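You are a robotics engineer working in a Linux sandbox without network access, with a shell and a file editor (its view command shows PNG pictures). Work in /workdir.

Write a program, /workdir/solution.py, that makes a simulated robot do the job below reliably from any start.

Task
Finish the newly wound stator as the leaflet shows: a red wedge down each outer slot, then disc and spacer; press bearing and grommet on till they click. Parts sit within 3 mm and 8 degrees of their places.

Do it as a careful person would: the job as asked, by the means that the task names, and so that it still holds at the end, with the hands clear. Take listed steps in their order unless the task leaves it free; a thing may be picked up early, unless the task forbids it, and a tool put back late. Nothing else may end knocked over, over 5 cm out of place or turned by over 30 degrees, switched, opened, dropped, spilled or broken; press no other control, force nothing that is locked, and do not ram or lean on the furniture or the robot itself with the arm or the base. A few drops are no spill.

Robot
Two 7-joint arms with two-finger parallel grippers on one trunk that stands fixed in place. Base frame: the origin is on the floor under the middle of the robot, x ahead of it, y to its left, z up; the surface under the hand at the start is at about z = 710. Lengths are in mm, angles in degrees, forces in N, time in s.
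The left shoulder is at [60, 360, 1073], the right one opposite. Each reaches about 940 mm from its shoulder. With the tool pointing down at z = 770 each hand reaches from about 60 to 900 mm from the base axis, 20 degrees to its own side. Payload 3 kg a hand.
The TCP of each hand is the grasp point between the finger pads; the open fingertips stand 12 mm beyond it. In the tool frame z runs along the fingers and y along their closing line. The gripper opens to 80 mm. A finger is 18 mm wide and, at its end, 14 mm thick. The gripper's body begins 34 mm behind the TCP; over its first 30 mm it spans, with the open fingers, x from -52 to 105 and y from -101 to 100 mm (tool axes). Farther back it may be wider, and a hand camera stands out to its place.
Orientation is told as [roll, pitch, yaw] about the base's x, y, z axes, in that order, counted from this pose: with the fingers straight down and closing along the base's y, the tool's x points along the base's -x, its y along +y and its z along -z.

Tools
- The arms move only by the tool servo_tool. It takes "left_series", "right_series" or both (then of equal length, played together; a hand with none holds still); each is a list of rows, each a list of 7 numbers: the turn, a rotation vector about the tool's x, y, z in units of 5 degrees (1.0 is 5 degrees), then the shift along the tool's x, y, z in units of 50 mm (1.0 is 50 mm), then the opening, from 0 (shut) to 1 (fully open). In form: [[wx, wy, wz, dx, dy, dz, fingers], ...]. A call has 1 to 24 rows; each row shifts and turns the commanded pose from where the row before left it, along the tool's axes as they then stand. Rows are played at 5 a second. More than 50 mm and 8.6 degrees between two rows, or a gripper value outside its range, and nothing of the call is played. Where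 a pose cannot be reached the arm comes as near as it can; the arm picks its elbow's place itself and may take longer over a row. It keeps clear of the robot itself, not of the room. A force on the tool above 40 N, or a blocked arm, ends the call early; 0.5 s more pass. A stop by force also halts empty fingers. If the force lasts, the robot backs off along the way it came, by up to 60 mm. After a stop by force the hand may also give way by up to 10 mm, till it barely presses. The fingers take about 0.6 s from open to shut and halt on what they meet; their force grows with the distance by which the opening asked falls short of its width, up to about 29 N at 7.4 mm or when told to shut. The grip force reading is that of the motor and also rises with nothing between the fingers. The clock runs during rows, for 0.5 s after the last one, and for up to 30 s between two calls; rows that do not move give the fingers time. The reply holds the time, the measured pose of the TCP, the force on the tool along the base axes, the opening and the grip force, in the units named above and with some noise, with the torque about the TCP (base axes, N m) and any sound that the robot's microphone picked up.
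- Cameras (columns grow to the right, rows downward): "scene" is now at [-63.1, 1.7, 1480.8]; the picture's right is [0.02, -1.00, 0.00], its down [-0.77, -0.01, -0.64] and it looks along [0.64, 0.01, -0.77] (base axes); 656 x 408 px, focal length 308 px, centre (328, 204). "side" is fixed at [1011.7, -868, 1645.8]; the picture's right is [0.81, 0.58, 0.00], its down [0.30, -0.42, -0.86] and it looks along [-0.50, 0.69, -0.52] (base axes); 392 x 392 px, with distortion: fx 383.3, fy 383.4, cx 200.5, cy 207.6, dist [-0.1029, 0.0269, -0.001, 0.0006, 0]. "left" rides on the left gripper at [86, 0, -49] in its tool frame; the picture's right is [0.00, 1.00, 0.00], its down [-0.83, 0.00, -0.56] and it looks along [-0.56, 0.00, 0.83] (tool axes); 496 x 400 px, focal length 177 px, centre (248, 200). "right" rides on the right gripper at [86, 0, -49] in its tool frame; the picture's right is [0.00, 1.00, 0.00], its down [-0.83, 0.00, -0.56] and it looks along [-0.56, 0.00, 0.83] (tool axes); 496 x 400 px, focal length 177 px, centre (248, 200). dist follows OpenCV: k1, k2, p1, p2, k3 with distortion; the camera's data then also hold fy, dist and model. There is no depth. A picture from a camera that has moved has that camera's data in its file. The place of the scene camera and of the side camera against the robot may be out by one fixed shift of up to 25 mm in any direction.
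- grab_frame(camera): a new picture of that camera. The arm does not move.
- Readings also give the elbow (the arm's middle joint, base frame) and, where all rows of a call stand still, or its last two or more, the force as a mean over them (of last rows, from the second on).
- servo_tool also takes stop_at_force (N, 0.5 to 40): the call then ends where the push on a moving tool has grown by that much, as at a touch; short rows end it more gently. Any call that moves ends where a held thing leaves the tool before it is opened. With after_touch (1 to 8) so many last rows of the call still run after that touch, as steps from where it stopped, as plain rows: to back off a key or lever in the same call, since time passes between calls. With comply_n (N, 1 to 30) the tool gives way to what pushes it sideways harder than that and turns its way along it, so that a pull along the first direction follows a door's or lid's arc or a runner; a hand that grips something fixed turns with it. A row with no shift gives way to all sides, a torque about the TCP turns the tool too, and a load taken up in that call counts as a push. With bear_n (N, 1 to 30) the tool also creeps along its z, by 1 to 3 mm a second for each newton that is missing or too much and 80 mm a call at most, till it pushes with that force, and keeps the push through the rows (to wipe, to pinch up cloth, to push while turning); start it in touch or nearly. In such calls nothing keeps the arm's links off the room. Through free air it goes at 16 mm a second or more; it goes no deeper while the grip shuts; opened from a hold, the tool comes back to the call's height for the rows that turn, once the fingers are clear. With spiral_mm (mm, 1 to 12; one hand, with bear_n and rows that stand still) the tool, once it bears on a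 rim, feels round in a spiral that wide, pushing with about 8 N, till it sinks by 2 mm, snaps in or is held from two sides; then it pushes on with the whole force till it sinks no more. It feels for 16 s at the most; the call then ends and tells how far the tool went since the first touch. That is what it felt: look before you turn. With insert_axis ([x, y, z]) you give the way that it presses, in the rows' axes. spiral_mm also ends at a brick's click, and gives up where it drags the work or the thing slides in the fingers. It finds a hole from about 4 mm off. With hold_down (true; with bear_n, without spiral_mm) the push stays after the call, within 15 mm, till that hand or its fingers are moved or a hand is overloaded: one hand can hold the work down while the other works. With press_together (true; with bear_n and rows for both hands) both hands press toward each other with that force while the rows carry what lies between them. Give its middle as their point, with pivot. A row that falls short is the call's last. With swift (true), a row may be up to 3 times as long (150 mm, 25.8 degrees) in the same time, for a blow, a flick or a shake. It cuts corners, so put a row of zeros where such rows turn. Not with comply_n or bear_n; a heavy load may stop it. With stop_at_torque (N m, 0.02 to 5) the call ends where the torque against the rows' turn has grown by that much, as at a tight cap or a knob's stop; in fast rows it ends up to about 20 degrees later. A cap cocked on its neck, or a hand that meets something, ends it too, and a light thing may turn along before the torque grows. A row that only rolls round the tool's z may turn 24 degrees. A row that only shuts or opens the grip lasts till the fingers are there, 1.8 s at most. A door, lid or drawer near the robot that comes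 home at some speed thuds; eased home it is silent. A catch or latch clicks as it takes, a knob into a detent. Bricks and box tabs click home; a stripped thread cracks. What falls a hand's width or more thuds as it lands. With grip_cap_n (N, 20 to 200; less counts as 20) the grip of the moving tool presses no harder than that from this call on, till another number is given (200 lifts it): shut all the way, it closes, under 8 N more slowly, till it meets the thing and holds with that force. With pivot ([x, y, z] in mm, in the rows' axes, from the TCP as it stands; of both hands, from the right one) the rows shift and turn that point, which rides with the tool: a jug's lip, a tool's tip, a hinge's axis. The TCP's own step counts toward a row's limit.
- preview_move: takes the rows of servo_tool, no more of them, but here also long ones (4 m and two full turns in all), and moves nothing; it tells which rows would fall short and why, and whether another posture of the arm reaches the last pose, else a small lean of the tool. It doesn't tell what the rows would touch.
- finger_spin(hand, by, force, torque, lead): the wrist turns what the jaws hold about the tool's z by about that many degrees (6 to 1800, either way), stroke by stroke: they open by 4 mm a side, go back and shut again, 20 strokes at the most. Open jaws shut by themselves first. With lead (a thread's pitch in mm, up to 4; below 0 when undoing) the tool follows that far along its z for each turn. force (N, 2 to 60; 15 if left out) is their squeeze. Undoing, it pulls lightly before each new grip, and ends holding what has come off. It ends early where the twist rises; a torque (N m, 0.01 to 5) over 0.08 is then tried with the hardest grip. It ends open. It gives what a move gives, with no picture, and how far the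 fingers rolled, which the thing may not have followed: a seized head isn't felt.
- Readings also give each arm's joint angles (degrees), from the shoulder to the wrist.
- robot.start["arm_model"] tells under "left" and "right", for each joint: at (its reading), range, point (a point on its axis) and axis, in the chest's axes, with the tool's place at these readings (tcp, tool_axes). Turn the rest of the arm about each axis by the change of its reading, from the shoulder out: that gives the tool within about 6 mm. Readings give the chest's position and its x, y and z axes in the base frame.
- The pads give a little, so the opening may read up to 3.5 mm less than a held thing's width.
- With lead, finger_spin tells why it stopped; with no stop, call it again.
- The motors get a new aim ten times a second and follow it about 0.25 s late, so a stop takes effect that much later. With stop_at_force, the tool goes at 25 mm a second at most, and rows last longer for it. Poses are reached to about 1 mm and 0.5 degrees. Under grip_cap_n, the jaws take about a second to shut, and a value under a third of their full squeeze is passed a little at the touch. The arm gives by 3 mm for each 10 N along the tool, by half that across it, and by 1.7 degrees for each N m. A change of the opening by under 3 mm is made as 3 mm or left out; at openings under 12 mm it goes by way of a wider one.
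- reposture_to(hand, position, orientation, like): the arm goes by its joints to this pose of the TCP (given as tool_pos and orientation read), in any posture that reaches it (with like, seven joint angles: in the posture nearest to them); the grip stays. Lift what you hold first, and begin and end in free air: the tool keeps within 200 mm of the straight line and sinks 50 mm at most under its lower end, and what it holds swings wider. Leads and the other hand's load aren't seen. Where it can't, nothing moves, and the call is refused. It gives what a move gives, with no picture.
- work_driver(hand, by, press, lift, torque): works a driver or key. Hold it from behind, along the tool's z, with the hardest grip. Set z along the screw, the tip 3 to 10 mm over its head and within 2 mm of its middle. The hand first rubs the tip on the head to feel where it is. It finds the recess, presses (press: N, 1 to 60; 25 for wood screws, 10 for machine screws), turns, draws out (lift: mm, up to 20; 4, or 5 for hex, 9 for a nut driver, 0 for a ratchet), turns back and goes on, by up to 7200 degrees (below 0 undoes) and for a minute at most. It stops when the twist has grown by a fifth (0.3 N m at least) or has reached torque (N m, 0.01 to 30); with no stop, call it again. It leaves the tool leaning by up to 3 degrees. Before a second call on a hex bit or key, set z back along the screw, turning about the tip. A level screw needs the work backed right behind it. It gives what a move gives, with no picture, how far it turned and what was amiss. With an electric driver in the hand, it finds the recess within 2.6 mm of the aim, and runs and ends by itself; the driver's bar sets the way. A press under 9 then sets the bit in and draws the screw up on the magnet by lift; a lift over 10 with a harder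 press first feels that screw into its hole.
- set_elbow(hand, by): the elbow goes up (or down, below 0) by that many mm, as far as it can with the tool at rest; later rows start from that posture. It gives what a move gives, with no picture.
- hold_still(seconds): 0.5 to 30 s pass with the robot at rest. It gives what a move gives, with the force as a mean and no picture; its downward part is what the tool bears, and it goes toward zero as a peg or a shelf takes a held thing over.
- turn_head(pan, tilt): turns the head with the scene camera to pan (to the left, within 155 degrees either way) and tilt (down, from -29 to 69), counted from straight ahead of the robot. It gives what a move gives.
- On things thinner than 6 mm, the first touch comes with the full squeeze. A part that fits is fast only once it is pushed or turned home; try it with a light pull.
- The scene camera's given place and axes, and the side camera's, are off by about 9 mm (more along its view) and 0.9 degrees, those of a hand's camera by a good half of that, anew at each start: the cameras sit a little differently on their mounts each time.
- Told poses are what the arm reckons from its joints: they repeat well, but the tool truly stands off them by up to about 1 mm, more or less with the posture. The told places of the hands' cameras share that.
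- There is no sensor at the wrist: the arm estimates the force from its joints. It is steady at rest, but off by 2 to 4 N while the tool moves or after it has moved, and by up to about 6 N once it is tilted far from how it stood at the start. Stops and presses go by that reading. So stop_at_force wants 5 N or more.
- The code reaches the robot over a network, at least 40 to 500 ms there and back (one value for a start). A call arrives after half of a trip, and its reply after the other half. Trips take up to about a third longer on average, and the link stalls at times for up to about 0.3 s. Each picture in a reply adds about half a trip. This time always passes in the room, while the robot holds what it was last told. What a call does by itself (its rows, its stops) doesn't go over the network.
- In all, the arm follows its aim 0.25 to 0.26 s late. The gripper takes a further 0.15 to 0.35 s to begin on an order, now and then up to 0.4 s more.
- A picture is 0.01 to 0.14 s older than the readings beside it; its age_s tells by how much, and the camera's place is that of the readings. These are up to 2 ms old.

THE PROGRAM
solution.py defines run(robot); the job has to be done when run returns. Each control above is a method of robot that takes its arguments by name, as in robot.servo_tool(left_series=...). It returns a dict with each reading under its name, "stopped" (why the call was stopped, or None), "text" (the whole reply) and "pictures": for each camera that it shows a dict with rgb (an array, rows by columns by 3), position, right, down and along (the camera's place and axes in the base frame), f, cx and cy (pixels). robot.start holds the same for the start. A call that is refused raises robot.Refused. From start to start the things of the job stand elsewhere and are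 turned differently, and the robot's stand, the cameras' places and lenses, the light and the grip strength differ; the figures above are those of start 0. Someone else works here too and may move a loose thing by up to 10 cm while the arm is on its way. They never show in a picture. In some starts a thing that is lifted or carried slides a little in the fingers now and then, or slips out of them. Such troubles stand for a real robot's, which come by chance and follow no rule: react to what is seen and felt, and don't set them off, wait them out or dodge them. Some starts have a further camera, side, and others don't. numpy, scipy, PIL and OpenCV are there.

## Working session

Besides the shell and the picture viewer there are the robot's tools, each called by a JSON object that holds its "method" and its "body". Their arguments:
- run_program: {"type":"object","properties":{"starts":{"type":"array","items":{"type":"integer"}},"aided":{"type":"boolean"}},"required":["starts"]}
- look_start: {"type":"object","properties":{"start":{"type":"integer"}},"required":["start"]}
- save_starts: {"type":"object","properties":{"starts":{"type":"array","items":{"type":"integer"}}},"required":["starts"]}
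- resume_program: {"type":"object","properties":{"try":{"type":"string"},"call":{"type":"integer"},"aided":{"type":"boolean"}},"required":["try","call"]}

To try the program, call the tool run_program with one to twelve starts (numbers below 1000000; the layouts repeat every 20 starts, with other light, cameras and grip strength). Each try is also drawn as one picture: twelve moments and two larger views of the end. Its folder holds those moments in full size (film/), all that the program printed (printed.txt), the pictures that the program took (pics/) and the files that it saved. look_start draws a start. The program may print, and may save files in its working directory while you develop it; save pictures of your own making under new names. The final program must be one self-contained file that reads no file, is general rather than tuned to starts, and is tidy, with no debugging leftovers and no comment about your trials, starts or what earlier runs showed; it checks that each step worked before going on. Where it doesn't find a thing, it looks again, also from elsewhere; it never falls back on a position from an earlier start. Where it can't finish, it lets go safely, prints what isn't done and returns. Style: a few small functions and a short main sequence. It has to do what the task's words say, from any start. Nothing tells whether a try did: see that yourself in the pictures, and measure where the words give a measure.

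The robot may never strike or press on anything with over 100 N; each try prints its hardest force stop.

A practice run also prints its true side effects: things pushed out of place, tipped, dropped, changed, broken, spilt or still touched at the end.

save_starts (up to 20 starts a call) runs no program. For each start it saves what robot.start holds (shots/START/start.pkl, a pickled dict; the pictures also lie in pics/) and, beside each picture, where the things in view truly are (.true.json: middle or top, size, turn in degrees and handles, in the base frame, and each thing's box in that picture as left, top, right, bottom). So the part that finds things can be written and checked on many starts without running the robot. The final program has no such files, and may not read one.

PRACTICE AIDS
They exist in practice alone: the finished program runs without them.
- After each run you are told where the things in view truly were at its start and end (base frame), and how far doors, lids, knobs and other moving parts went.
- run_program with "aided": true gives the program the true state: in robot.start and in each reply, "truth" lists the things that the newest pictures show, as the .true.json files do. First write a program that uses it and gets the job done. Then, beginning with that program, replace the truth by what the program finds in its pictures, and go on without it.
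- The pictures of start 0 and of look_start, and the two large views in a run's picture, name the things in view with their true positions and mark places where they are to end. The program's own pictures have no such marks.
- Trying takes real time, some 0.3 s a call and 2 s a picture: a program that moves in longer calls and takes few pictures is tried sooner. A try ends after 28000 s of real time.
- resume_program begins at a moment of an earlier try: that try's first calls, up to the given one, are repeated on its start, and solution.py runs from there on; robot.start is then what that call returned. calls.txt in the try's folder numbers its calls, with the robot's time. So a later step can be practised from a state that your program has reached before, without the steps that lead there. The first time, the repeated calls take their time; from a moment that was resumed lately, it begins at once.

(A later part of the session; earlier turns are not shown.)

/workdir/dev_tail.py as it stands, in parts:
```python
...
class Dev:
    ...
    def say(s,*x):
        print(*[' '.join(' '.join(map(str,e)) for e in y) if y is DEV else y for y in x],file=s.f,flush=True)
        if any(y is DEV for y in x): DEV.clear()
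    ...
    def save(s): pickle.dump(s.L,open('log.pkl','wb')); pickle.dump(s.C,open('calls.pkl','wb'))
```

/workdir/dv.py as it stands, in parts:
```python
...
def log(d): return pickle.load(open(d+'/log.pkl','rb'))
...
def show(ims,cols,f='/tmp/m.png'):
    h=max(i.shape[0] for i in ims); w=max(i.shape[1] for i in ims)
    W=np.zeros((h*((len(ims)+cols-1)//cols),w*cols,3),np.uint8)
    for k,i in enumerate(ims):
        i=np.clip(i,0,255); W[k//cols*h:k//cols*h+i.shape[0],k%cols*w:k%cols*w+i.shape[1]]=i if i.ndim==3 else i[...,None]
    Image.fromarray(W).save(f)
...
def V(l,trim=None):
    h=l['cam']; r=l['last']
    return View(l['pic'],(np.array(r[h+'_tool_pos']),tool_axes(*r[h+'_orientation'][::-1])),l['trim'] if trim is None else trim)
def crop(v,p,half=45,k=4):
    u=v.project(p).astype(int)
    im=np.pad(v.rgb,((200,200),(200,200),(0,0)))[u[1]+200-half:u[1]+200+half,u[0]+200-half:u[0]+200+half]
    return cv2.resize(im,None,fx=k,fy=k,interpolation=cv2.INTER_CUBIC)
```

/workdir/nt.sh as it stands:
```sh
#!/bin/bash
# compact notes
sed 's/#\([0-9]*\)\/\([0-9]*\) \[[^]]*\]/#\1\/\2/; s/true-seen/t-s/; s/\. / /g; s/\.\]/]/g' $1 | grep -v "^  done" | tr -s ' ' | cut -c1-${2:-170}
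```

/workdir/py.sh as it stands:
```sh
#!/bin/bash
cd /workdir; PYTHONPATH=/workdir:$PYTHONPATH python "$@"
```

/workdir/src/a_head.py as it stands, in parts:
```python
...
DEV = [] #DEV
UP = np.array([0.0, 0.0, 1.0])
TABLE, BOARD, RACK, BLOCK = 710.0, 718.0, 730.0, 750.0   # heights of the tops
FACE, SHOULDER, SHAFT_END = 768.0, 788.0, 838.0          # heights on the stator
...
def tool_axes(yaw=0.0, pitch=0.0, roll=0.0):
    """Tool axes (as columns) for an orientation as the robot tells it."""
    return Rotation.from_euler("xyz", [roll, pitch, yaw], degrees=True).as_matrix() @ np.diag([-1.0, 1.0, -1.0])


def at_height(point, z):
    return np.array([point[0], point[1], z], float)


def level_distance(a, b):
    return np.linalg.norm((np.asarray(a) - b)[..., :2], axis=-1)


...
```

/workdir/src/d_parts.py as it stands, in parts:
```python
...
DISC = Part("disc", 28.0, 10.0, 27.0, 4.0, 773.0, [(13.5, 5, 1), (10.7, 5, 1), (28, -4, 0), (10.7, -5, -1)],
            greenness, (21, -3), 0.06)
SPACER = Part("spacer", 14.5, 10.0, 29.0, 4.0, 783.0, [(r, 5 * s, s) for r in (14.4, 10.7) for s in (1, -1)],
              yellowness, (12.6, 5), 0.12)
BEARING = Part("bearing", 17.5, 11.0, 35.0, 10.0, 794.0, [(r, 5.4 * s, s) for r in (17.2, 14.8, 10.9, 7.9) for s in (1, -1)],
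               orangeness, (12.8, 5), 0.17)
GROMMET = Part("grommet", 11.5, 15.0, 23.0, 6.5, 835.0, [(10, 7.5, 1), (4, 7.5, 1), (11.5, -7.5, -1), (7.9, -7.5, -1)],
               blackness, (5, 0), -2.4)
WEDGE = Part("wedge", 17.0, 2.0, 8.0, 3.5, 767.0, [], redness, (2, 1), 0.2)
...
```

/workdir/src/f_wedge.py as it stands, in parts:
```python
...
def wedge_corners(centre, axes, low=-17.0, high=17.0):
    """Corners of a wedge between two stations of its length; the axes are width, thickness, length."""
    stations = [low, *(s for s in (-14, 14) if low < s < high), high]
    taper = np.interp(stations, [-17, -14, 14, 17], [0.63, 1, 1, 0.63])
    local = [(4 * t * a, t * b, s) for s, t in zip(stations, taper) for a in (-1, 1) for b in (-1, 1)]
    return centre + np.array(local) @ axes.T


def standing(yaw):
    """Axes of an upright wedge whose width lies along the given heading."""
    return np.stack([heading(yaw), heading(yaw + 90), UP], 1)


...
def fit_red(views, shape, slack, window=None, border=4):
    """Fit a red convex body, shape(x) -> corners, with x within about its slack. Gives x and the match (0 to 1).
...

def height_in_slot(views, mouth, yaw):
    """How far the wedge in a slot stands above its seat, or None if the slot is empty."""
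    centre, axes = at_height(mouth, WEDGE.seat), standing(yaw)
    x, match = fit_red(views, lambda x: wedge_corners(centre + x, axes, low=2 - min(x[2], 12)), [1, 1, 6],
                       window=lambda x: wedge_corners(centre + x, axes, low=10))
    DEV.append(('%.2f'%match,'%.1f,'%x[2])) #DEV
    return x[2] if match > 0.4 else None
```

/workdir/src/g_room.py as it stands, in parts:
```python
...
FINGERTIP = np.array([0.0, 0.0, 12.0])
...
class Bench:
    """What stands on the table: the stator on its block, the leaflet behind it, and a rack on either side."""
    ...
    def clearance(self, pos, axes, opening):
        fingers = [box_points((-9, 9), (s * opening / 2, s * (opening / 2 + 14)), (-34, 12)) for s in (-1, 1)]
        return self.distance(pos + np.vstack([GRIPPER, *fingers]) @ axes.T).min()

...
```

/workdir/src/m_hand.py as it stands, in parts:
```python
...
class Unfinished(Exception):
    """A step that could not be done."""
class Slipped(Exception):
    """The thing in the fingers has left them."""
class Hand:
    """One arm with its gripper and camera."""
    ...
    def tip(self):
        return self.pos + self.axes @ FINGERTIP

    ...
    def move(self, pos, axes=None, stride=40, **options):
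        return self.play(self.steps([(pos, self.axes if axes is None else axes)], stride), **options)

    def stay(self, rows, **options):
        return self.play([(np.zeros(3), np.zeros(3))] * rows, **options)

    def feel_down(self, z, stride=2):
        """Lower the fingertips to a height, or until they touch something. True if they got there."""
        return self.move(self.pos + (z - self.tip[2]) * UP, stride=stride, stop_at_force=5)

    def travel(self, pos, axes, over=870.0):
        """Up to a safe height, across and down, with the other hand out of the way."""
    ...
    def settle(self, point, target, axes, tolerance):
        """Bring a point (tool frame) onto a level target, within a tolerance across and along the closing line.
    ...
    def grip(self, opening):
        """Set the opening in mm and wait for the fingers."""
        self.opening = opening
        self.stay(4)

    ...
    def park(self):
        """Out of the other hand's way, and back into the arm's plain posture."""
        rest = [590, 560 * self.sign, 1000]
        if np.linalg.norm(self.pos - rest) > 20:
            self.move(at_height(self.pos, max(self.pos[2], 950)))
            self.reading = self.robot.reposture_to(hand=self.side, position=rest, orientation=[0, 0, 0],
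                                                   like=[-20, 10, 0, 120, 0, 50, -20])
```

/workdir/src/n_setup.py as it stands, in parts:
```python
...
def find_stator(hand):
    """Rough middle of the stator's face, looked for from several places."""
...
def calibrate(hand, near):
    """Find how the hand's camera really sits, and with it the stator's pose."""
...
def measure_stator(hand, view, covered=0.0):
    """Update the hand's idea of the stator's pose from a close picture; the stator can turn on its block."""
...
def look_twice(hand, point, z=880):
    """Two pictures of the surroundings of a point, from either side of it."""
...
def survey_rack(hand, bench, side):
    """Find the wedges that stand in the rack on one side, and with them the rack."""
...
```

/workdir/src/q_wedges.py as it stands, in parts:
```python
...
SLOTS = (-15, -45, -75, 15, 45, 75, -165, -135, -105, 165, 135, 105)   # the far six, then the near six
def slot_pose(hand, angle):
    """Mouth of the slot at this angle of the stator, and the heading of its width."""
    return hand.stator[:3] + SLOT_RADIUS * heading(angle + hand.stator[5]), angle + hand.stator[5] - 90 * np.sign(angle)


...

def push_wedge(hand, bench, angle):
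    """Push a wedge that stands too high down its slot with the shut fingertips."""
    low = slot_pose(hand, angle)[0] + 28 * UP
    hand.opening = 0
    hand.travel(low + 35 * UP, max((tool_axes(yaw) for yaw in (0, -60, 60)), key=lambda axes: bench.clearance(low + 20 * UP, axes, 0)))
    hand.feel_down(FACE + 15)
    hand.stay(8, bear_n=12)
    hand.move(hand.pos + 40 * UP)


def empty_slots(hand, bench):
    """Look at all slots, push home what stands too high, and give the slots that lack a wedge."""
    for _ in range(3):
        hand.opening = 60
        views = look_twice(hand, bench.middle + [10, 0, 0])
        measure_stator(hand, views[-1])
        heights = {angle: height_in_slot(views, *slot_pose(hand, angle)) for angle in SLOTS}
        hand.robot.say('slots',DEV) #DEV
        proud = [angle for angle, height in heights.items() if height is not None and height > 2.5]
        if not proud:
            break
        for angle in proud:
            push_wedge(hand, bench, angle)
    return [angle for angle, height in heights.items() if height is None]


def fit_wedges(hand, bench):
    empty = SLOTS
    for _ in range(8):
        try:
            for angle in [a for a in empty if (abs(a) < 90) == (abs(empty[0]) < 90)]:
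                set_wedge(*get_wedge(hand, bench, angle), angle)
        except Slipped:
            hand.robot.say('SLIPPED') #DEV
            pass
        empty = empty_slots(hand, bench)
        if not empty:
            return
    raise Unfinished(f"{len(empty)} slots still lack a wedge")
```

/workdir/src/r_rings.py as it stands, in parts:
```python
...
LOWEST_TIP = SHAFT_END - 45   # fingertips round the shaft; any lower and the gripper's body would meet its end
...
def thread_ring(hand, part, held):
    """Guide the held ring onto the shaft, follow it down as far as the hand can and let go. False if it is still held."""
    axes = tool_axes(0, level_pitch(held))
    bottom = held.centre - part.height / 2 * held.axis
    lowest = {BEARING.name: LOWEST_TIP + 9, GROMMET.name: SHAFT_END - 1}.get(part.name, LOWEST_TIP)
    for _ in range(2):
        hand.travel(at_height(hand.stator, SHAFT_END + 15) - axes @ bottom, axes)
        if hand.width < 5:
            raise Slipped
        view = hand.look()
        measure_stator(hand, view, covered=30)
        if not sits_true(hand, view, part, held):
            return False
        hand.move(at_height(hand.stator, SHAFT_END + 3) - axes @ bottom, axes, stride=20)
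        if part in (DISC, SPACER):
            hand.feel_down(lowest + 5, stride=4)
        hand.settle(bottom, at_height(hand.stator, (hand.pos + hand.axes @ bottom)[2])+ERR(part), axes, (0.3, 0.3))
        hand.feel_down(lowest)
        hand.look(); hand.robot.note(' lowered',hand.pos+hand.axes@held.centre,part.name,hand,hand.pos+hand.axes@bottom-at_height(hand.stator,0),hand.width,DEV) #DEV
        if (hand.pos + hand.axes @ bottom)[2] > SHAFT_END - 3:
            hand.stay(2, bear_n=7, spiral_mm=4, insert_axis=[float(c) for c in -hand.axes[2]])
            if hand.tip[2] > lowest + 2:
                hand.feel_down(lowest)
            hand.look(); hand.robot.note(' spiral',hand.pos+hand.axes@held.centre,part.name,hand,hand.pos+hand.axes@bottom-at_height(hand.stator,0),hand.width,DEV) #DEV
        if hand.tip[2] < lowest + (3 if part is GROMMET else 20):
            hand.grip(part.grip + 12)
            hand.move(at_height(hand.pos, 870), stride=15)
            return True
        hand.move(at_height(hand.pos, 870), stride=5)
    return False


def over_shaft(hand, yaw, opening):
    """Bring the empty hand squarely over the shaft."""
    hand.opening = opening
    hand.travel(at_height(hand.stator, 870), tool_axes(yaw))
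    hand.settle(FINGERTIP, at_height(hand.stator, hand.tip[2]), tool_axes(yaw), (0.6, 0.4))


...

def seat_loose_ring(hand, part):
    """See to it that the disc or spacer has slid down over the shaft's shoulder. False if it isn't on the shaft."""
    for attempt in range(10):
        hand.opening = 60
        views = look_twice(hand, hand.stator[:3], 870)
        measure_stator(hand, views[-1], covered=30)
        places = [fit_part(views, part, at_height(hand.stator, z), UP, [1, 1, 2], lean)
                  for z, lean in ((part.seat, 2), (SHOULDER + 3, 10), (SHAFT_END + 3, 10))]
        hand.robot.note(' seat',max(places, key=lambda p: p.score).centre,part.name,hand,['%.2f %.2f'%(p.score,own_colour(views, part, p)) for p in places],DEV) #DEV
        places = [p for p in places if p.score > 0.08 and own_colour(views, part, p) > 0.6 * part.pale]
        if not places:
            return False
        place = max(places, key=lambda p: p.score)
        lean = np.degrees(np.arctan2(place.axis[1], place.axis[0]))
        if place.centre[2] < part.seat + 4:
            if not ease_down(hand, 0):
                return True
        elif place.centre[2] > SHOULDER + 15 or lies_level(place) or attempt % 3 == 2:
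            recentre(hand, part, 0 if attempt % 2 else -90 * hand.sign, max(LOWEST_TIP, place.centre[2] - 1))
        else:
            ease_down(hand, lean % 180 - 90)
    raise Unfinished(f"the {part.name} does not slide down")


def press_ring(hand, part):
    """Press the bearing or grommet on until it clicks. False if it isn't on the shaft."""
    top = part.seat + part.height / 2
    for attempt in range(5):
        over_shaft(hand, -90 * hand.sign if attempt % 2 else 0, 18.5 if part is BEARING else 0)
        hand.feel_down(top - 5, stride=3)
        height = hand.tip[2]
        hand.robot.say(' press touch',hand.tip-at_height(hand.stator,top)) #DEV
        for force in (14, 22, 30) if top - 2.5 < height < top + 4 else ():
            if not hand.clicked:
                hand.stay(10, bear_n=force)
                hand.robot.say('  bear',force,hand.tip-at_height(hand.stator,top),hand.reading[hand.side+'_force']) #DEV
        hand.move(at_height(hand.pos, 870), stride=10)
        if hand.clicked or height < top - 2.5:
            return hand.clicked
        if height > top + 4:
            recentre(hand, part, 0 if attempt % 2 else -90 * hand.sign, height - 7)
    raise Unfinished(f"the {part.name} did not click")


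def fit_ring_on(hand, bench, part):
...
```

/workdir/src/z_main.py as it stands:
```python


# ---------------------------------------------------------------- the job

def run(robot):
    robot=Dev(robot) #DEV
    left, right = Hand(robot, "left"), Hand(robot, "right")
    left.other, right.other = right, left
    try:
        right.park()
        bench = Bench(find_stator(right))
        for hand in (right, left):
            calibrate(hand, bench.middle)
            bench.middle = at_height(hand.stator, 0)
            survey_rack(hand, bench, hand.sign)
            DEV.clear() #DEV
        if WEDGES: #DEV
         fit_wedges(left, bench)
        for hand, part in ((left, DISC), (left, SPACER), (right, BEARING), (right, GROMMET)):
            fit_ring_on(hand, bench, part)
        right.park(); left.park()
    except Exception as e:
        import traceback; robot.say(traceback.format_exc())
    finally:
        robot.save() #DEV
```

View /workdir/runs/023_start13/film.png

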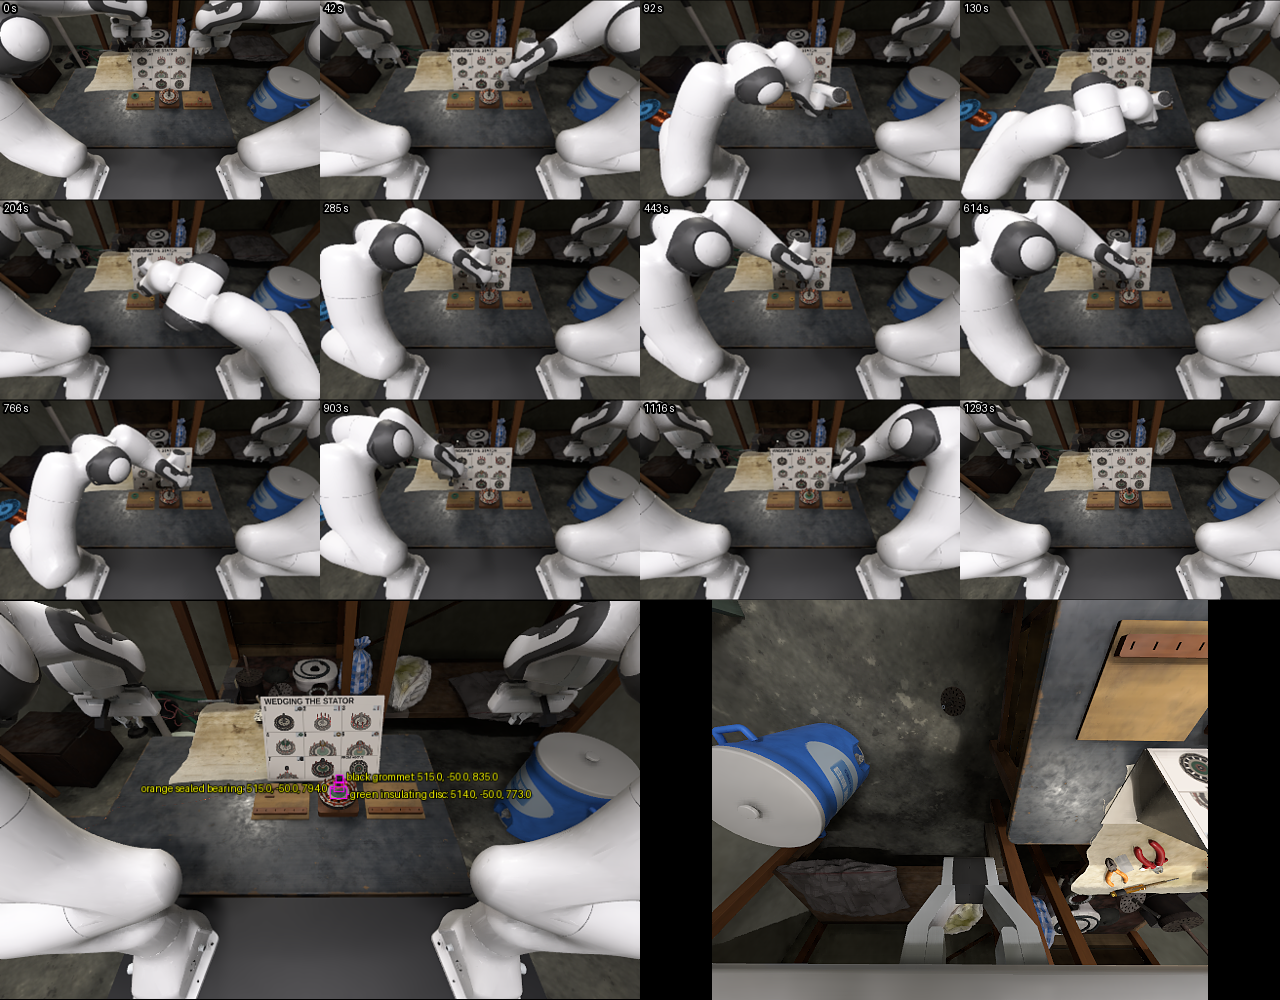

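```bash
cd /workdir; grep -E "^slots|ease|seat|lowered|SLIP|heard" runs/023_start10/notes.txt | ./nt.sh - 170; cat > /tmp/a.py <<'E'
from dv import *
L=log('runs/023_start13')
ims=[]
for i in (38,39,76,77):
    v=V(L[i]); c=at_height(L[i]['stator'],775); ims.append(crop(v,c,105,3)*1.0)
show([255*(i/255)**0.7 for i in ims],2)
E
./py.sh /tmp/a.py
```

```text
slots face 178 0.93 -0.3, 0.91 1.0, 0.92 -0.3, 0.77 0.4, 0.55 1.3, 0.84 -0.6, 0.43 -12.2, 0.36 -13.6, -0.00 0.0, 0.38 -13.0, 0.04 -1.8, -0.00 -0.0,
slots face 172 0.91 -0.7, 0.89 0.8, 0.92 -1.5, 0.74 -1.1, 0.53 1.8, 0.87 -1.3, 0.11 -0.1, 0.85 2.6, 0.87 1.1, 0.60 -0.3, 0.84 2.1, 0.83 -0.9,
slots face 169 0.92 -0.9, 0.87 1.0, 0.92 -1.3, 0.78 -0.4, 0.61 1.6, 0.86 -1.6, 0.28 -12.7, 0.83 3.4, 0.88 1.7, 0.61 0.3, 0.83 2.7, 0.84 -0.9,
slots face 173 0.90 -0.6, 0.85 0.8, 0.93 -0.9, 0.76 0.6, 0.57 1.7, 0.87 -0.4, 0.18 -2.2, 0.83 4.1, 0.89 2.1, 0.60 1.2, 0.85 3.8, 0.82 -0.4,
slots face 173 0.91 -1.3, 0.85 0.5, 0.91 -1.5, 0.78 -1.4, 0.58 1.3, 0.88 -1.8, 0.67 1.5, 0.83 2.0, 0.88 0.4, 0.59 -0.3, 0.87 1.4, 0.82 -1.7,
 lowered #321/72 t-s [ 0.7 -0.3 -0 ] tilt 2 [ 1.2 1.3 788 ] 25.8 err [0.7 1.3] settle 1
 seat #327/74 t-s [ 1.3 -0.4 -0.2] tilt 19 ['0.06 0.18', '0.23 0.19', '-0.10 -0.04'] face 77
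 ease -38 [514.4 99.7 798 ]
 seat #340/76 t-s [ 1.1 0.1 -0.5] tilt 19 ['0.04 0.18', '0.24 0.19', '-0.11 -0.04'] settle 4 face 74
 ease -42 [515.1 100.5 797.9]
 seat #349/78 t-s [ 1.1 0.3 -0.7] tilt 13 ['0.10 0.19', '0.27 0.19', '-0.10 -0.04'] settle 0 face 76
 seat #361/80 t-s [ 0.3 -0.6 -0.3] tilt 14 ['0.08 0.19', '0.23 0.18', '-0.07 -0.04'] settle 3 face 75
 ease -77 [515.6 100.5 793.9]
 seat #371/82 t-s [1 0.2 0.1] tilt 0 ['0.36 0.18', '0.01 0.17', '-0.07 -0.04'] settle 3 face 73
 ease 0 [514.5 100.4 793 ]
 lowered #523/139 t-s [ 0.6 -0.5 -0.7] tilt 1 [ -0.4 1.5 788.7] 27.3 err [-0.7 1.3] settle 2
 seat #529/141 t-s [ 1 -0.7 -0.2] tilt 20 ['0.26 0.25', '0.35 0.24', '0.04 0.06'] face 74
 ease 13 [514 100.4 794.2]
 seat #537/143 t-s [0.2 0.5 0.9] tilt 0 ['0.37 0.26', '0.36 0.26', '0.06 0.06'] settle 1 face 75
 ease 0 [514.5 99.8 792 ]
 lowered #562/150 t-s [-0.1 0 0.3] tilt 1 [ -0.1 0.1 800.2] 34.2 err [ 0 -0] settle 0
#571 ['heard: snap']
 lowered #597/157 t-s [-0.2 0.1 -0.3] tilt 0 [ -0.1 0.3 828.8] 21.5 err [0 0] settle 6
#603 ['heard: snap']
```

View /tmp/m.png

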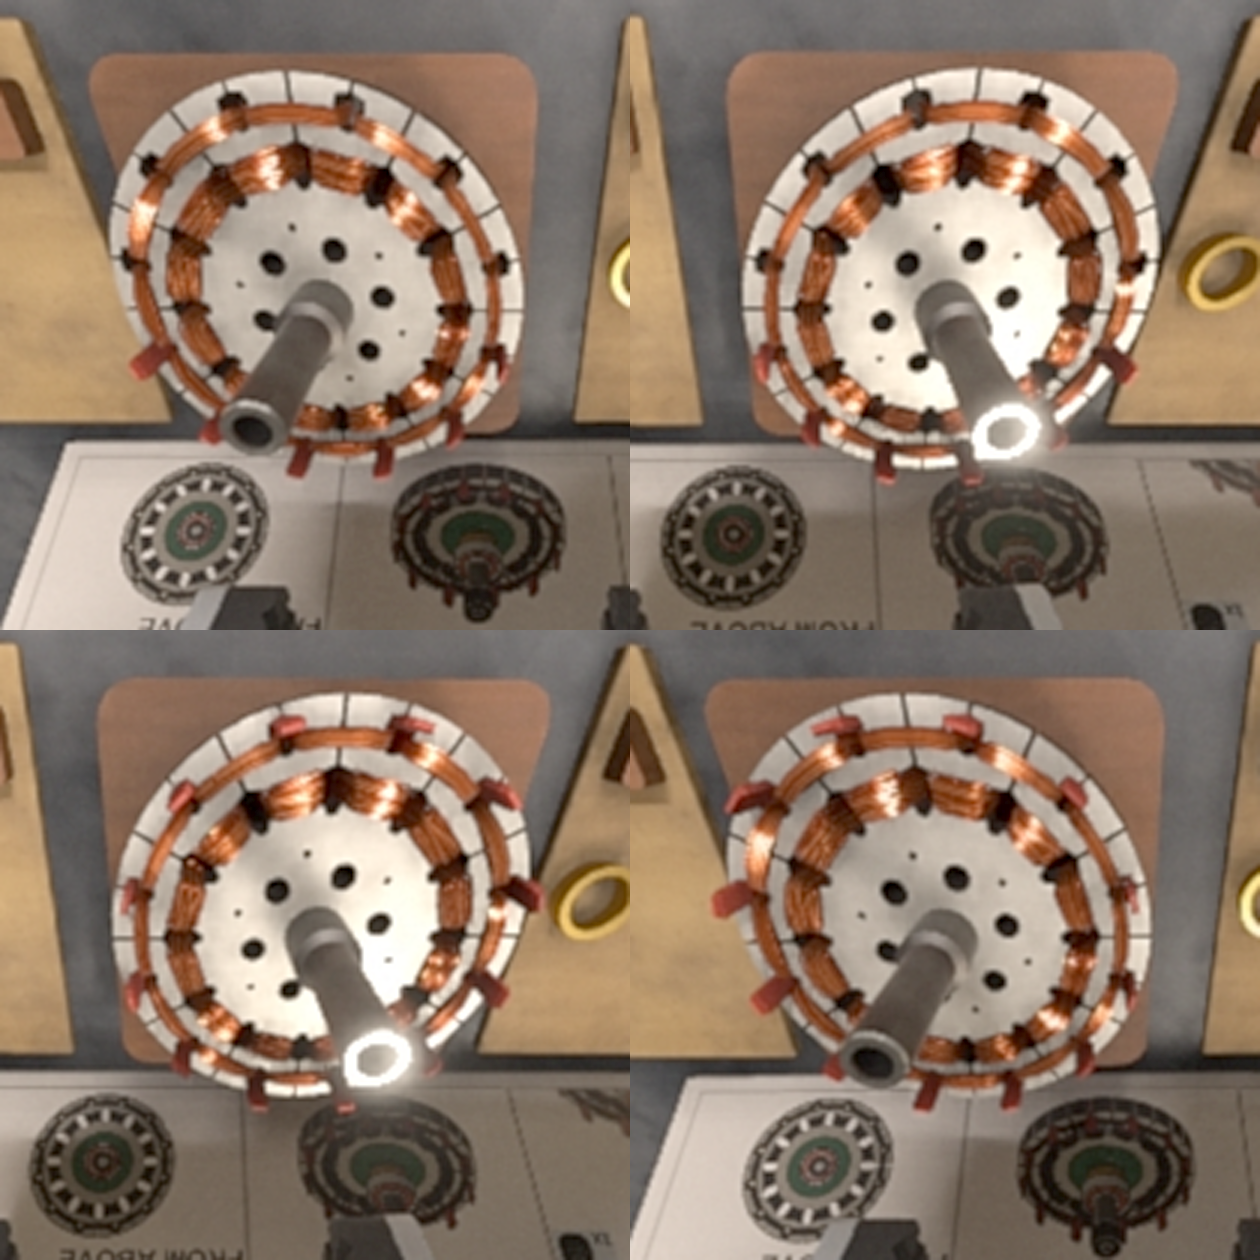

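```bash
cd /workdir; python - <<'E'
p='src/r_rings.py'; s=open(p).read()
a=s.index('def over_shaft'); b=s.index('def seat_loose_ring')
s=s[:a]+'''def feel_along_shaft(hand, yaw, opening, z):
    """Lower the empty fingertips along the shaft, to a height or until they touch something. Gives the height reached."""
    hand.opening = max(opening, 24) if opening else 0
    hand.travel(at_height(hand.stator, 870), tool_axes(yaw))
    if hand.feel_down(z + 16, stride=4):
        hand.settle(FINGERTIP, at_height(hand.stator, hand.tip[2]), tool_axes(yaw), (0.6, 0.4))
        hand.grip(opening)
        hand.feel_down(z, stride=3)
    hand.robot.say(' felt',round(yaw),opening,hand.tip-at_height(hand.stator,0)) #DEV
    return hand.tip[2]


def recentre(hand, part, yaw, z):
    """Pinch a ring that sits askew on the shaft and let go again; that sets it straight along the closing line."""
    feel_along_shaft(hand, yaw, part.grip + 14, z)
    hand.grip(0)
    hand.robot.say(' recentre',hand.width) #DEV
    hand.grip(part.grip + 14)
    hand.move(at_height(hand.pos, 870), stride=15)


def ease_down(hand, yaw):
    """Bear on a ring that hangs on the shaft's shoulder and stroke it outward. False if none is felt there."""
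    hangs = feel_along_shaft(hand, yaw, 17.5, LOWEST_TIP) > LOWEST_TIP + 1.5
    if hangs:
        hand.move(hand.pos - 2 * UP)
    hand.grip(26)
    hand.move(at_height(hand.pos, 870), stride=15)
    return hangs


'''+s[b:]
s=s.replace('''        over_shaft(hand, -90 * hand.sign if attempt % 2 else 0, 18.5 if part is BEARING else 0)
        hand.feel_down(top - 5, stride=3)
        height = hand.tip[2]
        hand.robot.say(' press touch',hand.tip-at_height(hand.stator,top)) #DEV
''','''        height = feel_along_shaft(hand, -90 * hand.sign if attempt % 2 else 0, 18.5 if part is BEARING else 0, top - 5)
''')
s=s.replace("if hand.tip[2] < lowest + (3 if part is GROMMET else 20):","if (hand.pos + hand.axes @ bottom)[2] < SHAFT_END - (4 if part is GROMMET else 16):")
open(p,'w').write(s)

p='src/f_wedge.py'; s=open(p).read()
a=s.index('def height_in_slot')
s=s[:a]+'''def height_in_slot(views, middle, mouth, yaw):
    """How far the wedge in a slot stands above its seat, or None if the slot is empty."""
    centre, axes = at_height(mouth, WEDGE.seat), standing(yaw)
    top = centre + 15 * UP

    def past_shaft(view):
        rise = (view.origin - top) / (view.origin - top)[2]
        return level_distance(top + np.arange(SHAFT_END - top[2])[:, None] * rise, middle).min() > 14

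    x, match = fit_red([view for view in views if past_shaft(view)],
                       lambda x: wedge_corners(centre + x, axes, low=2 - min(x[2], 12)), [1, 1, 6],
                       window=lambda x: wedge_corners(centre + x, axes, low=10))
    DEV.append(('%.2f'%match,'%.1f,'%x[2])) #DEV
    return x[2] if match > 0.4 and x[2] > -5 else None
'''
open(p,'w').write(s)

p='src/q_wedges.py'; s=open(p).read()
a=s.index('def push_wedge'); b=s.index('def fit_wedges')
s=s[:a]+'''def push_wedge(hand, bench, angle):
    """Push a wedge that stands too high down its slot with the shut fingertips."""
    home = at_height(slot_pose(hand, angle)[0], WEDGE.seat + 17)
    axes = max((tool_axes(yaw) for yaw in (0, -60, 60)), key=lambda axes: bench.clearance(home + 12 * UP, axes, 0))
    hand.opening = 0
    hand.travel(home + 45 * UP, axes)
    hand.feel_down(home[2] - 1)
    for force in (8, 15, 25):
        if hand.tip[2] > home[2] + 2:
            hand.stay(8, bear_n=force)
    proud = hand.tip[2] - home[2]
    hand.robot.say(' pushed',angle,proud) #DEV
    hand.move(hand.pos + 40 * UP)
    if proud > 3:
        raise Unfinished("a wedge does not go all the way down its slot")


def empty_slots(hand, bench):
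    """Look at all slots, push home what stands too high, and give the slots that lack a wedge."""
    hand.opening = 80
    views = look_twice(hand, bench.middle + [10, 0, 0]) + look_twice(hand, bench.middle - [85, 0, 0], 870)
    measure_stator(hand, views[1])
    heights = {angle: height_in_slot(views, hand.stator[:3], *slot_pose(hand, angle)) for angle in SLOTS}
    hand.robot.say('slots',DEV) #DEV
    for angle, height in heights.items():
        if height is not None and height > 2:
            push_wedge(hand, bench, angle)
    return [angle for angle, height in heights.items() if height is None]


'''+s[b:]
open(p,'w').write(s)

open('src/z_main.py','w').write('''

# ---------------------------------------------------------------- the job

def get_ready(left, right):
    """Find the stator, calibrate both hand cameras on it and find the racks."""
    right.park()
    bench = Bench(find_stator(right))
    for hand in (right, left):
        calibrate(hand, bench.middle)
        bench.middle = at_height(hand.stator, 0)
        survey_rack(hand, bench, hand.sign)
    DEV.clear() #DEV
    return bench


def withdraw(hand):
    """Set down on the table whatever the hand still holds, and move it clear."""
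    try:
        if hand.opening == 0 and hand.width > 0.5 and hand.stator is not None:
            hand.travel(at_height(hand.stator[:3] + [-170, 150 * hand.sign, 0], TABLE + 60), tool_axes())
            hand.feel_down(TABLE)
            hand.grip(min(hand.width + 24, 80))
        hand.park()
    except (Unfinished, Slipped, hand.robot.Refused) as problem:
        print(f"The {hand.side} hand could not withdraw: {problem}")


def run(robot):
    robot=Dev(robot) #DEV
    left, right = Hand(robot, "left"), Hand(robot, "right")
    left.other, right.other = right, left
    rings = ((left, DISC), (left, SPACER), (right, BEARING), (right, GROMMET))
    to_do = ["wedges"] + [part.name for _, part in rings]
    try:
        bench = get_ready(left, right)
        fit_wedges(left, bench)
        to_do.remove("wedges")
        for hand, part in rings:
            fit_ring_on(hand, bench, part)
            to_do.remove(part.name)
        print("The stator is finished.")
    except (Unfinished, Slipped, robot.Refused) as problem:
        print(f"Stopped: {problem}. Not done: {', '.join(to_do)}.")
        import traceback; robot.say(traceback.format_exc()) #DEV
    except Exception: #DEV
        import traceback; robot.say('CRASH',traceback.format_exc()) #DEV
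    for hand in (right, left):
        withdraw(hand)
    robot.save() #DEV
''')
p='src/m_hand.py'; s=open(p).read()
s=s.replace("raise Slipped","raise Slipped(\"a part left the fingers\")")
open(p,'w').write(s)
E
sed -i 's/+ERR(part)//' src/r_rings.py; sed -i 's/raise Slipped$/raise Slipped("a part left the fingers")/' src/*.py; grep -n "Slipped" src/*.py; ./build.sh dev
```

```text
src/m_hand.py:9:class Slipped(Exception):
src/m_hand.py:52:                raise Slipped("a part left the fingers")
src/q_wedges.py:87:            raise Slipped("a part left the fingers")
src/q_wedges.py:143:        except Slipped:
src/r_rings.py:24:            raise Slipped("a part left the fingers")
src/r_rings.py:129:        except Slipped:
src/z_main.py:25:    except (Unfinished, Slipped, hand.robot.Refused) as problem:
src/z_main.py:43:    except (Unfinished, Slipped, robot.Refused) as problem:
```

{"method": "run_program", "body": {"starts": [11,15,16,17], "aided": true}}

```text
start 11: the program ran to its end; ended at 599 s after 436 calls; force stops 0; side effects: none; picture: runs/024_start11/film.png
truly, at the start (base frame, mm): long red wedge middle [460.0, -121.0, 735.0], turned -89.0 degrees; long red wedge middle [460.0, -153.0, 735.0], turned -89.0 degrees; long red wedge middle [460.0, 117.0, 735.0], turned -89.0 degrees; green insulating disc middle [542.0, 243.0, 731.0], turned -89.0 degrees; brass spacer middle [514.0, 135.0, 723.0], turned -6.0 degrees; orange sealed bearing middle [556.0, -112.0, 723.0], turned -158.0 degrees; black grommet middle [510.0, -282.0, 725.0], turned 76.0 degrees; wedge and disc board middle [511.0, 198.0, 720.0], turned -89.0 degrees; stator leaflet middle [706.0, 52.0, 844.0], turned -90.0 degrees; newly wound stator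 middle [515.0, 0.0, 781.0], turned -90.0 degrees; wedging block middle [515.0, 0.0, 730.0], turned -90.0 degrees; wedge and bearing board middle [513.0, -200.0, 720.0], turned -89.0 degrees; copper wire middle [630.0, 483.0, 718.0]
truly, at the end (base frame, mm): long red wedge middle [497.0, 59.0, 767.0], turned -72.0 degrees; long red wedge middle [575.0, -14.0, 767.0], turned -13.0 degrees; long red wedge middle [470.0, 42.0, 767.0], turned -45.0 degrees; long red wedge middle [560.0, -42.0, 767.0], turned -43.0 degrees; long red wedge middle [455.0, 14.0, 767.0], turned -13.0 degrees; long red wedge middle [533.0, -59.0, 767.0], turned -73.0 degrees; long red wedge middle [529.0, 60.0, 767.0], turned -103.0 degrees; long red wedge middle [456.0, -18.0, 767.0], turned -165.0 degrees; long red wedge middle [557.0, 45.0, 767.0], turned -134.0 degrees; long red wedge middle [473.0, -45.0, 767.0], turned -133.0 degrees; long red wedge middle [574.0, 18.0, 767.0], turned -166.0 degrees; long red wedge middle [501.0, -60.0, 767.0], turned -104.0 degrees; green insulating disc middle [515.0, 0.0, 773.0], turned -89.0 degrees; brass spacer middle [515.0, 0.0, 783.0], turned 39.0 degrees; orange sealed bearing middle [515.0, 0.0, 794.0], turned -138.0 degrees; black grommet middle [515.0, 0.0, 835.0], turned 78.0 degrees
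truly, parts that move: red side cutters handle turns from 0 (shut) to 38 (open) degrees: -0 at the start, -0 to -0 on the way, -0 at the end
The stator is finished.

start 15: the program ran to its end; ended at 644 s after 436 calls; force stops 0; side effects: none; picture: runs/024_start15/film.png
truly, at the start (base frame, mm): long red wedge middle [463.0, -220.0, 735.0], turned -90.0 degrees; long red wedge middle [463.0, -252.0, 735.0], turned -90.0 degrees; long red wedge middle [463.0, 116.0, 735.0], turned -90.0 degrees; long red wedge middle [463.0, -284.0, 735.0], turned -90.0 degrees; long red wedge middle [463.0, 84.0, 735.0], turned -90.0 degrees; long red wedge middle [463.0, -316.0, 735.0], turned -90.0 degrees; long red wedge middle [463.0, 52.0, 735.0], turned -90.0 degrees; long red wedge middle [463.0, -348.0, 735.0], turned -90.0 degrees; long red wedge middle [463.0, 20.0, 735.0], turned -90.0 degrees; green insulating disc middle [547.0, 145.0, 731.0], turned -90.0 degrees; brass spacer middle [572.0, 14.0, 723.0], turned -73.0 degrees; orange sealed bearing middle [531.0, -361.0, 723.0], turned -148.0 degrees; black grommet middle [517.0, -307.0, 725.0], turned 178.0 degrees; wedge and bearing board middle [515.0, -300.0, 720.0], turned -90.0 degrees; wedge and disc board middle [515.0, 100.0, 720.0], turned -90.0 degrees; newly wound stator middle [515.0, -100.0, 781.0], turned -90.0 degrees
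truly, at the end (base frame, mm): long red wedge middle [499.0, -40.0, 767.0], turned -75.0 degrees; long red wedge middle [575.0, -116.0, 767.0], turned -15.0 degrees; long red wedge middle [472.0, -56.0, 767.0], turned -45.0 degrees; long red wedge middle [559.0, -144.0, 767.0], turned -45.0 degrees; long red wedge middle [455.0, -84.0, 767.0], turned -15.0 degrees; long red wedge middle [531.0, -160.0, 767.0], turned -75.0 degrees; long red wedge middle [531.0, -40.0, 767.0], turned -106.0 degrees; long red wedge middle [455.0, -116.0, 767.0], turned -165.0 degrees; long red wedge middle [559.0, -57.0, 767.0], turned -136.0 degrees; long red wedge middle [471.0, -144.0, 767.0], turned -135.0 degrees; long red wedge middle [575.0, -84.0, 767.0], turned -164.0 degrees; long red wedge middle [499.0, -160.0, 767.0], turned -105.0 degrees; green insulating disc middle [515.0, -100.0, 773.0], turned -90.0 degrees; brass spacer middle [515.0, -100.0, 783.0], turned -88.0 degrees; orange sealed bearing middle [515.0, -100.0, 794.0], turned -148.0 degrees; black grommet middle [515.0, -100.0, 835.0], turned 178.0 degrees
truly, parts that move: red side cutters handle turns from 0 (shut) to 38 (open) degrees: -0 at the start, -0 to -0 on the way, -0 at the end
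The stator is finished.

start 16: the program ran to its end; ended at 66 s after 38 calls; force stops 0; side effects: none; picture: runs/024_start16/film.png
truly, at the start (base frame, mm): long red wedge middle [513.0, -220.0, 735.0], turned -90.0 degrees; long red wedge middle [513.0, -252.0, 735.0], turned -90.0 degrees; long red wedge middle [513.0, 84.0, 735.0], turned -90.0 degrees; long red wedge middle [513.0, 52.0, 735.0], turned -90.0 degrees; long red wedge middle [513.0, 20.0, 735.0], turned -90.0 degrees; green insulating disc middle [597.0, 145.0, 731.0], turned -90.0 degrees; brass spacer middle [561.0, 45.0, 723.0], turned 130.0 degrees; orange sealed bearing middle [565.0, -324.0, 723.0], turned -179.0 degrees; black grommet middle [601.0, -383.0, 725.0], turned 41.0 degrees; wedge and bearing board middle [565.0, -300.0, 720.0], turned -90.0 degrees; stator leaflet middle [756.0, -48.0, 844.0], turned -90.0 degrees; wedge and disc board middle [565.0, 100.0, 720.0], turned -90.0 degrees; newly wound stator middle [565.0, -100.0, 781.0], turned -90.0 degrees; wedging block middle [565.0, -100.0, 730.0], turned -90.0 degrees; copper wire middle [680.0, 383.0, 718.0]
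truly, at the end (base frame, mm): long red wedge middle [513.0, -220.0, 735.0], turned -90.0 degrees; long red wedge middle [513.0, -252.0, 735.0], turned -90.0 degrees; long red wedge middle [513.0, -284.0, 735.0], turned -90.0 degrees; long red wedge middle [513.0, -316.0, 735.0], turned -90.0 degrees; long red wedge middle [513.0, -348.0, 735.0], turned -90.0 degrees; long red wedge middle [513.0, -380.0, 735.0], turned -90.0 degrees; green insulating disc middle [597.0, 145.0, 731.0], turned -90.0 degrees; brass spacer middle [561.0, 45.0, 723.0], turned 130.0 degrees; orange sealed bearing middle [565.0, -324.0, 723.0], turned -179.0 degrees; black grommet middle [601.0, -383.0, 725.0], turned 41.0 degrees; copper wire middle [680.0, 383.0, 718.0]; wedge and bearing board middle [565.0, -300.0, 720.0], turned -90.0 degrees; wire spool middle [400.0, 844.0, 785.0], turned -90.0 degrees
Stopped: the left hand could not get to [ 583. -147.  875.]. Not done: wedges, disc, spacer, bearing, grommet.

start 17: the program ran to its end; ended at 754 s after 484 calls; force stops 1, the hardest at 40 N; side effects: none; picture: runs/024_start17/film.png
truly, at the start (base frame, mm): long red wedge middle [510.0, -134.0, 735.0], turned -93.0 degrees; long red wedge middle [513.0, 184.0, 735.0], turned -90.0 degrees; long red wedge middle [513.0, 152.0, 735.0], turned -90.0 degrees; long red wedge middle [513.0, 120.0, 735.0], turned -90.0 degrees; long red wedge middle [501.0, -294.0, 735.0], turned -93.0 degrees; green insulating disc middle [597.0, 245.0, 731.0], turned -90.0 degrees; brass spacer middle [565.0, 155.0, 723.0], turned -112.0 degrees; orange sealed bearing middle [554.0, -165.0, 723.0], turned 132.0 degrees; black grommet middle [615.0, -167.0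, 725.0], turned -41.0 degrees; wedge and bearing board middle [558.0, -216.0, 720.0], turned -93.0 degrees; newly wound stator middle [565.0, 0.0, 781.0], turned -90.0 degrees; wedging block middle [565.0, 0.0, 730.0], turned -90.0 degrees; stator leaflet middle [756.0, 52.0, 844.0], turned -90.0 degrees; wedge and disc board middle [565.0, 200.0, 720.0], turned -90.0 degrees; copper wire middle [680.0, 483.0, 718.0]
truly, at the end (base frame, mm): long red wedge middle [550.0, 60.0, 767.0], turned -75.0 degrees; long red wedge middle [625.0, -16.0, 767.0], turned -15.0 degrees; long red wedge middle [522.0, 44.0, 767.0], turned -46.0 degrees; long red wedge middle [609.0, -44.0, 767.0], turned -45.0 degrees; long red wedge middle [506.0, 16.0, 767.0], turned -15.0 degrees; long red wedge middle [581.0, -59.0, 767.0], turned -77.0 degrees; long red wedge middle [581.0, 60.0, 767.0], turned -105.0 degrees; long red wedge middle [506.0, -16.0, 767.0], turned -163.0 degrees; long red wedge middle [609.0, 44.0, 767.0], turned -138.0 degrees; long red wedge middle [522.0, -44.0, 767.0], turned -134.0 degrees; long red wedge middle [625.0, 16.0, 767.0], turned -165.0 degrees; long red wedge middle [550.0, -60.0, 767.0], turned -103.0 degrees; green insulating disc middle [566.0, 0.0, 773.0], turned -90.0 degrees; brass spacer middle [565.0, 0.0, 783.0], turned -76.0 degrees; orange sealed bearing middle [565.0, 0.0, 794.0], turned 107.0 degrees; black grommet middle [565.0, 0.0, 835.0], turned -41.0 degrees
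truly, parts that move: red side cutters handle turns from 0 (shut) to 38 (open) degrees: -0 at the start, -0 to -0 on the way, -0 at the end
The stator is finished.
```

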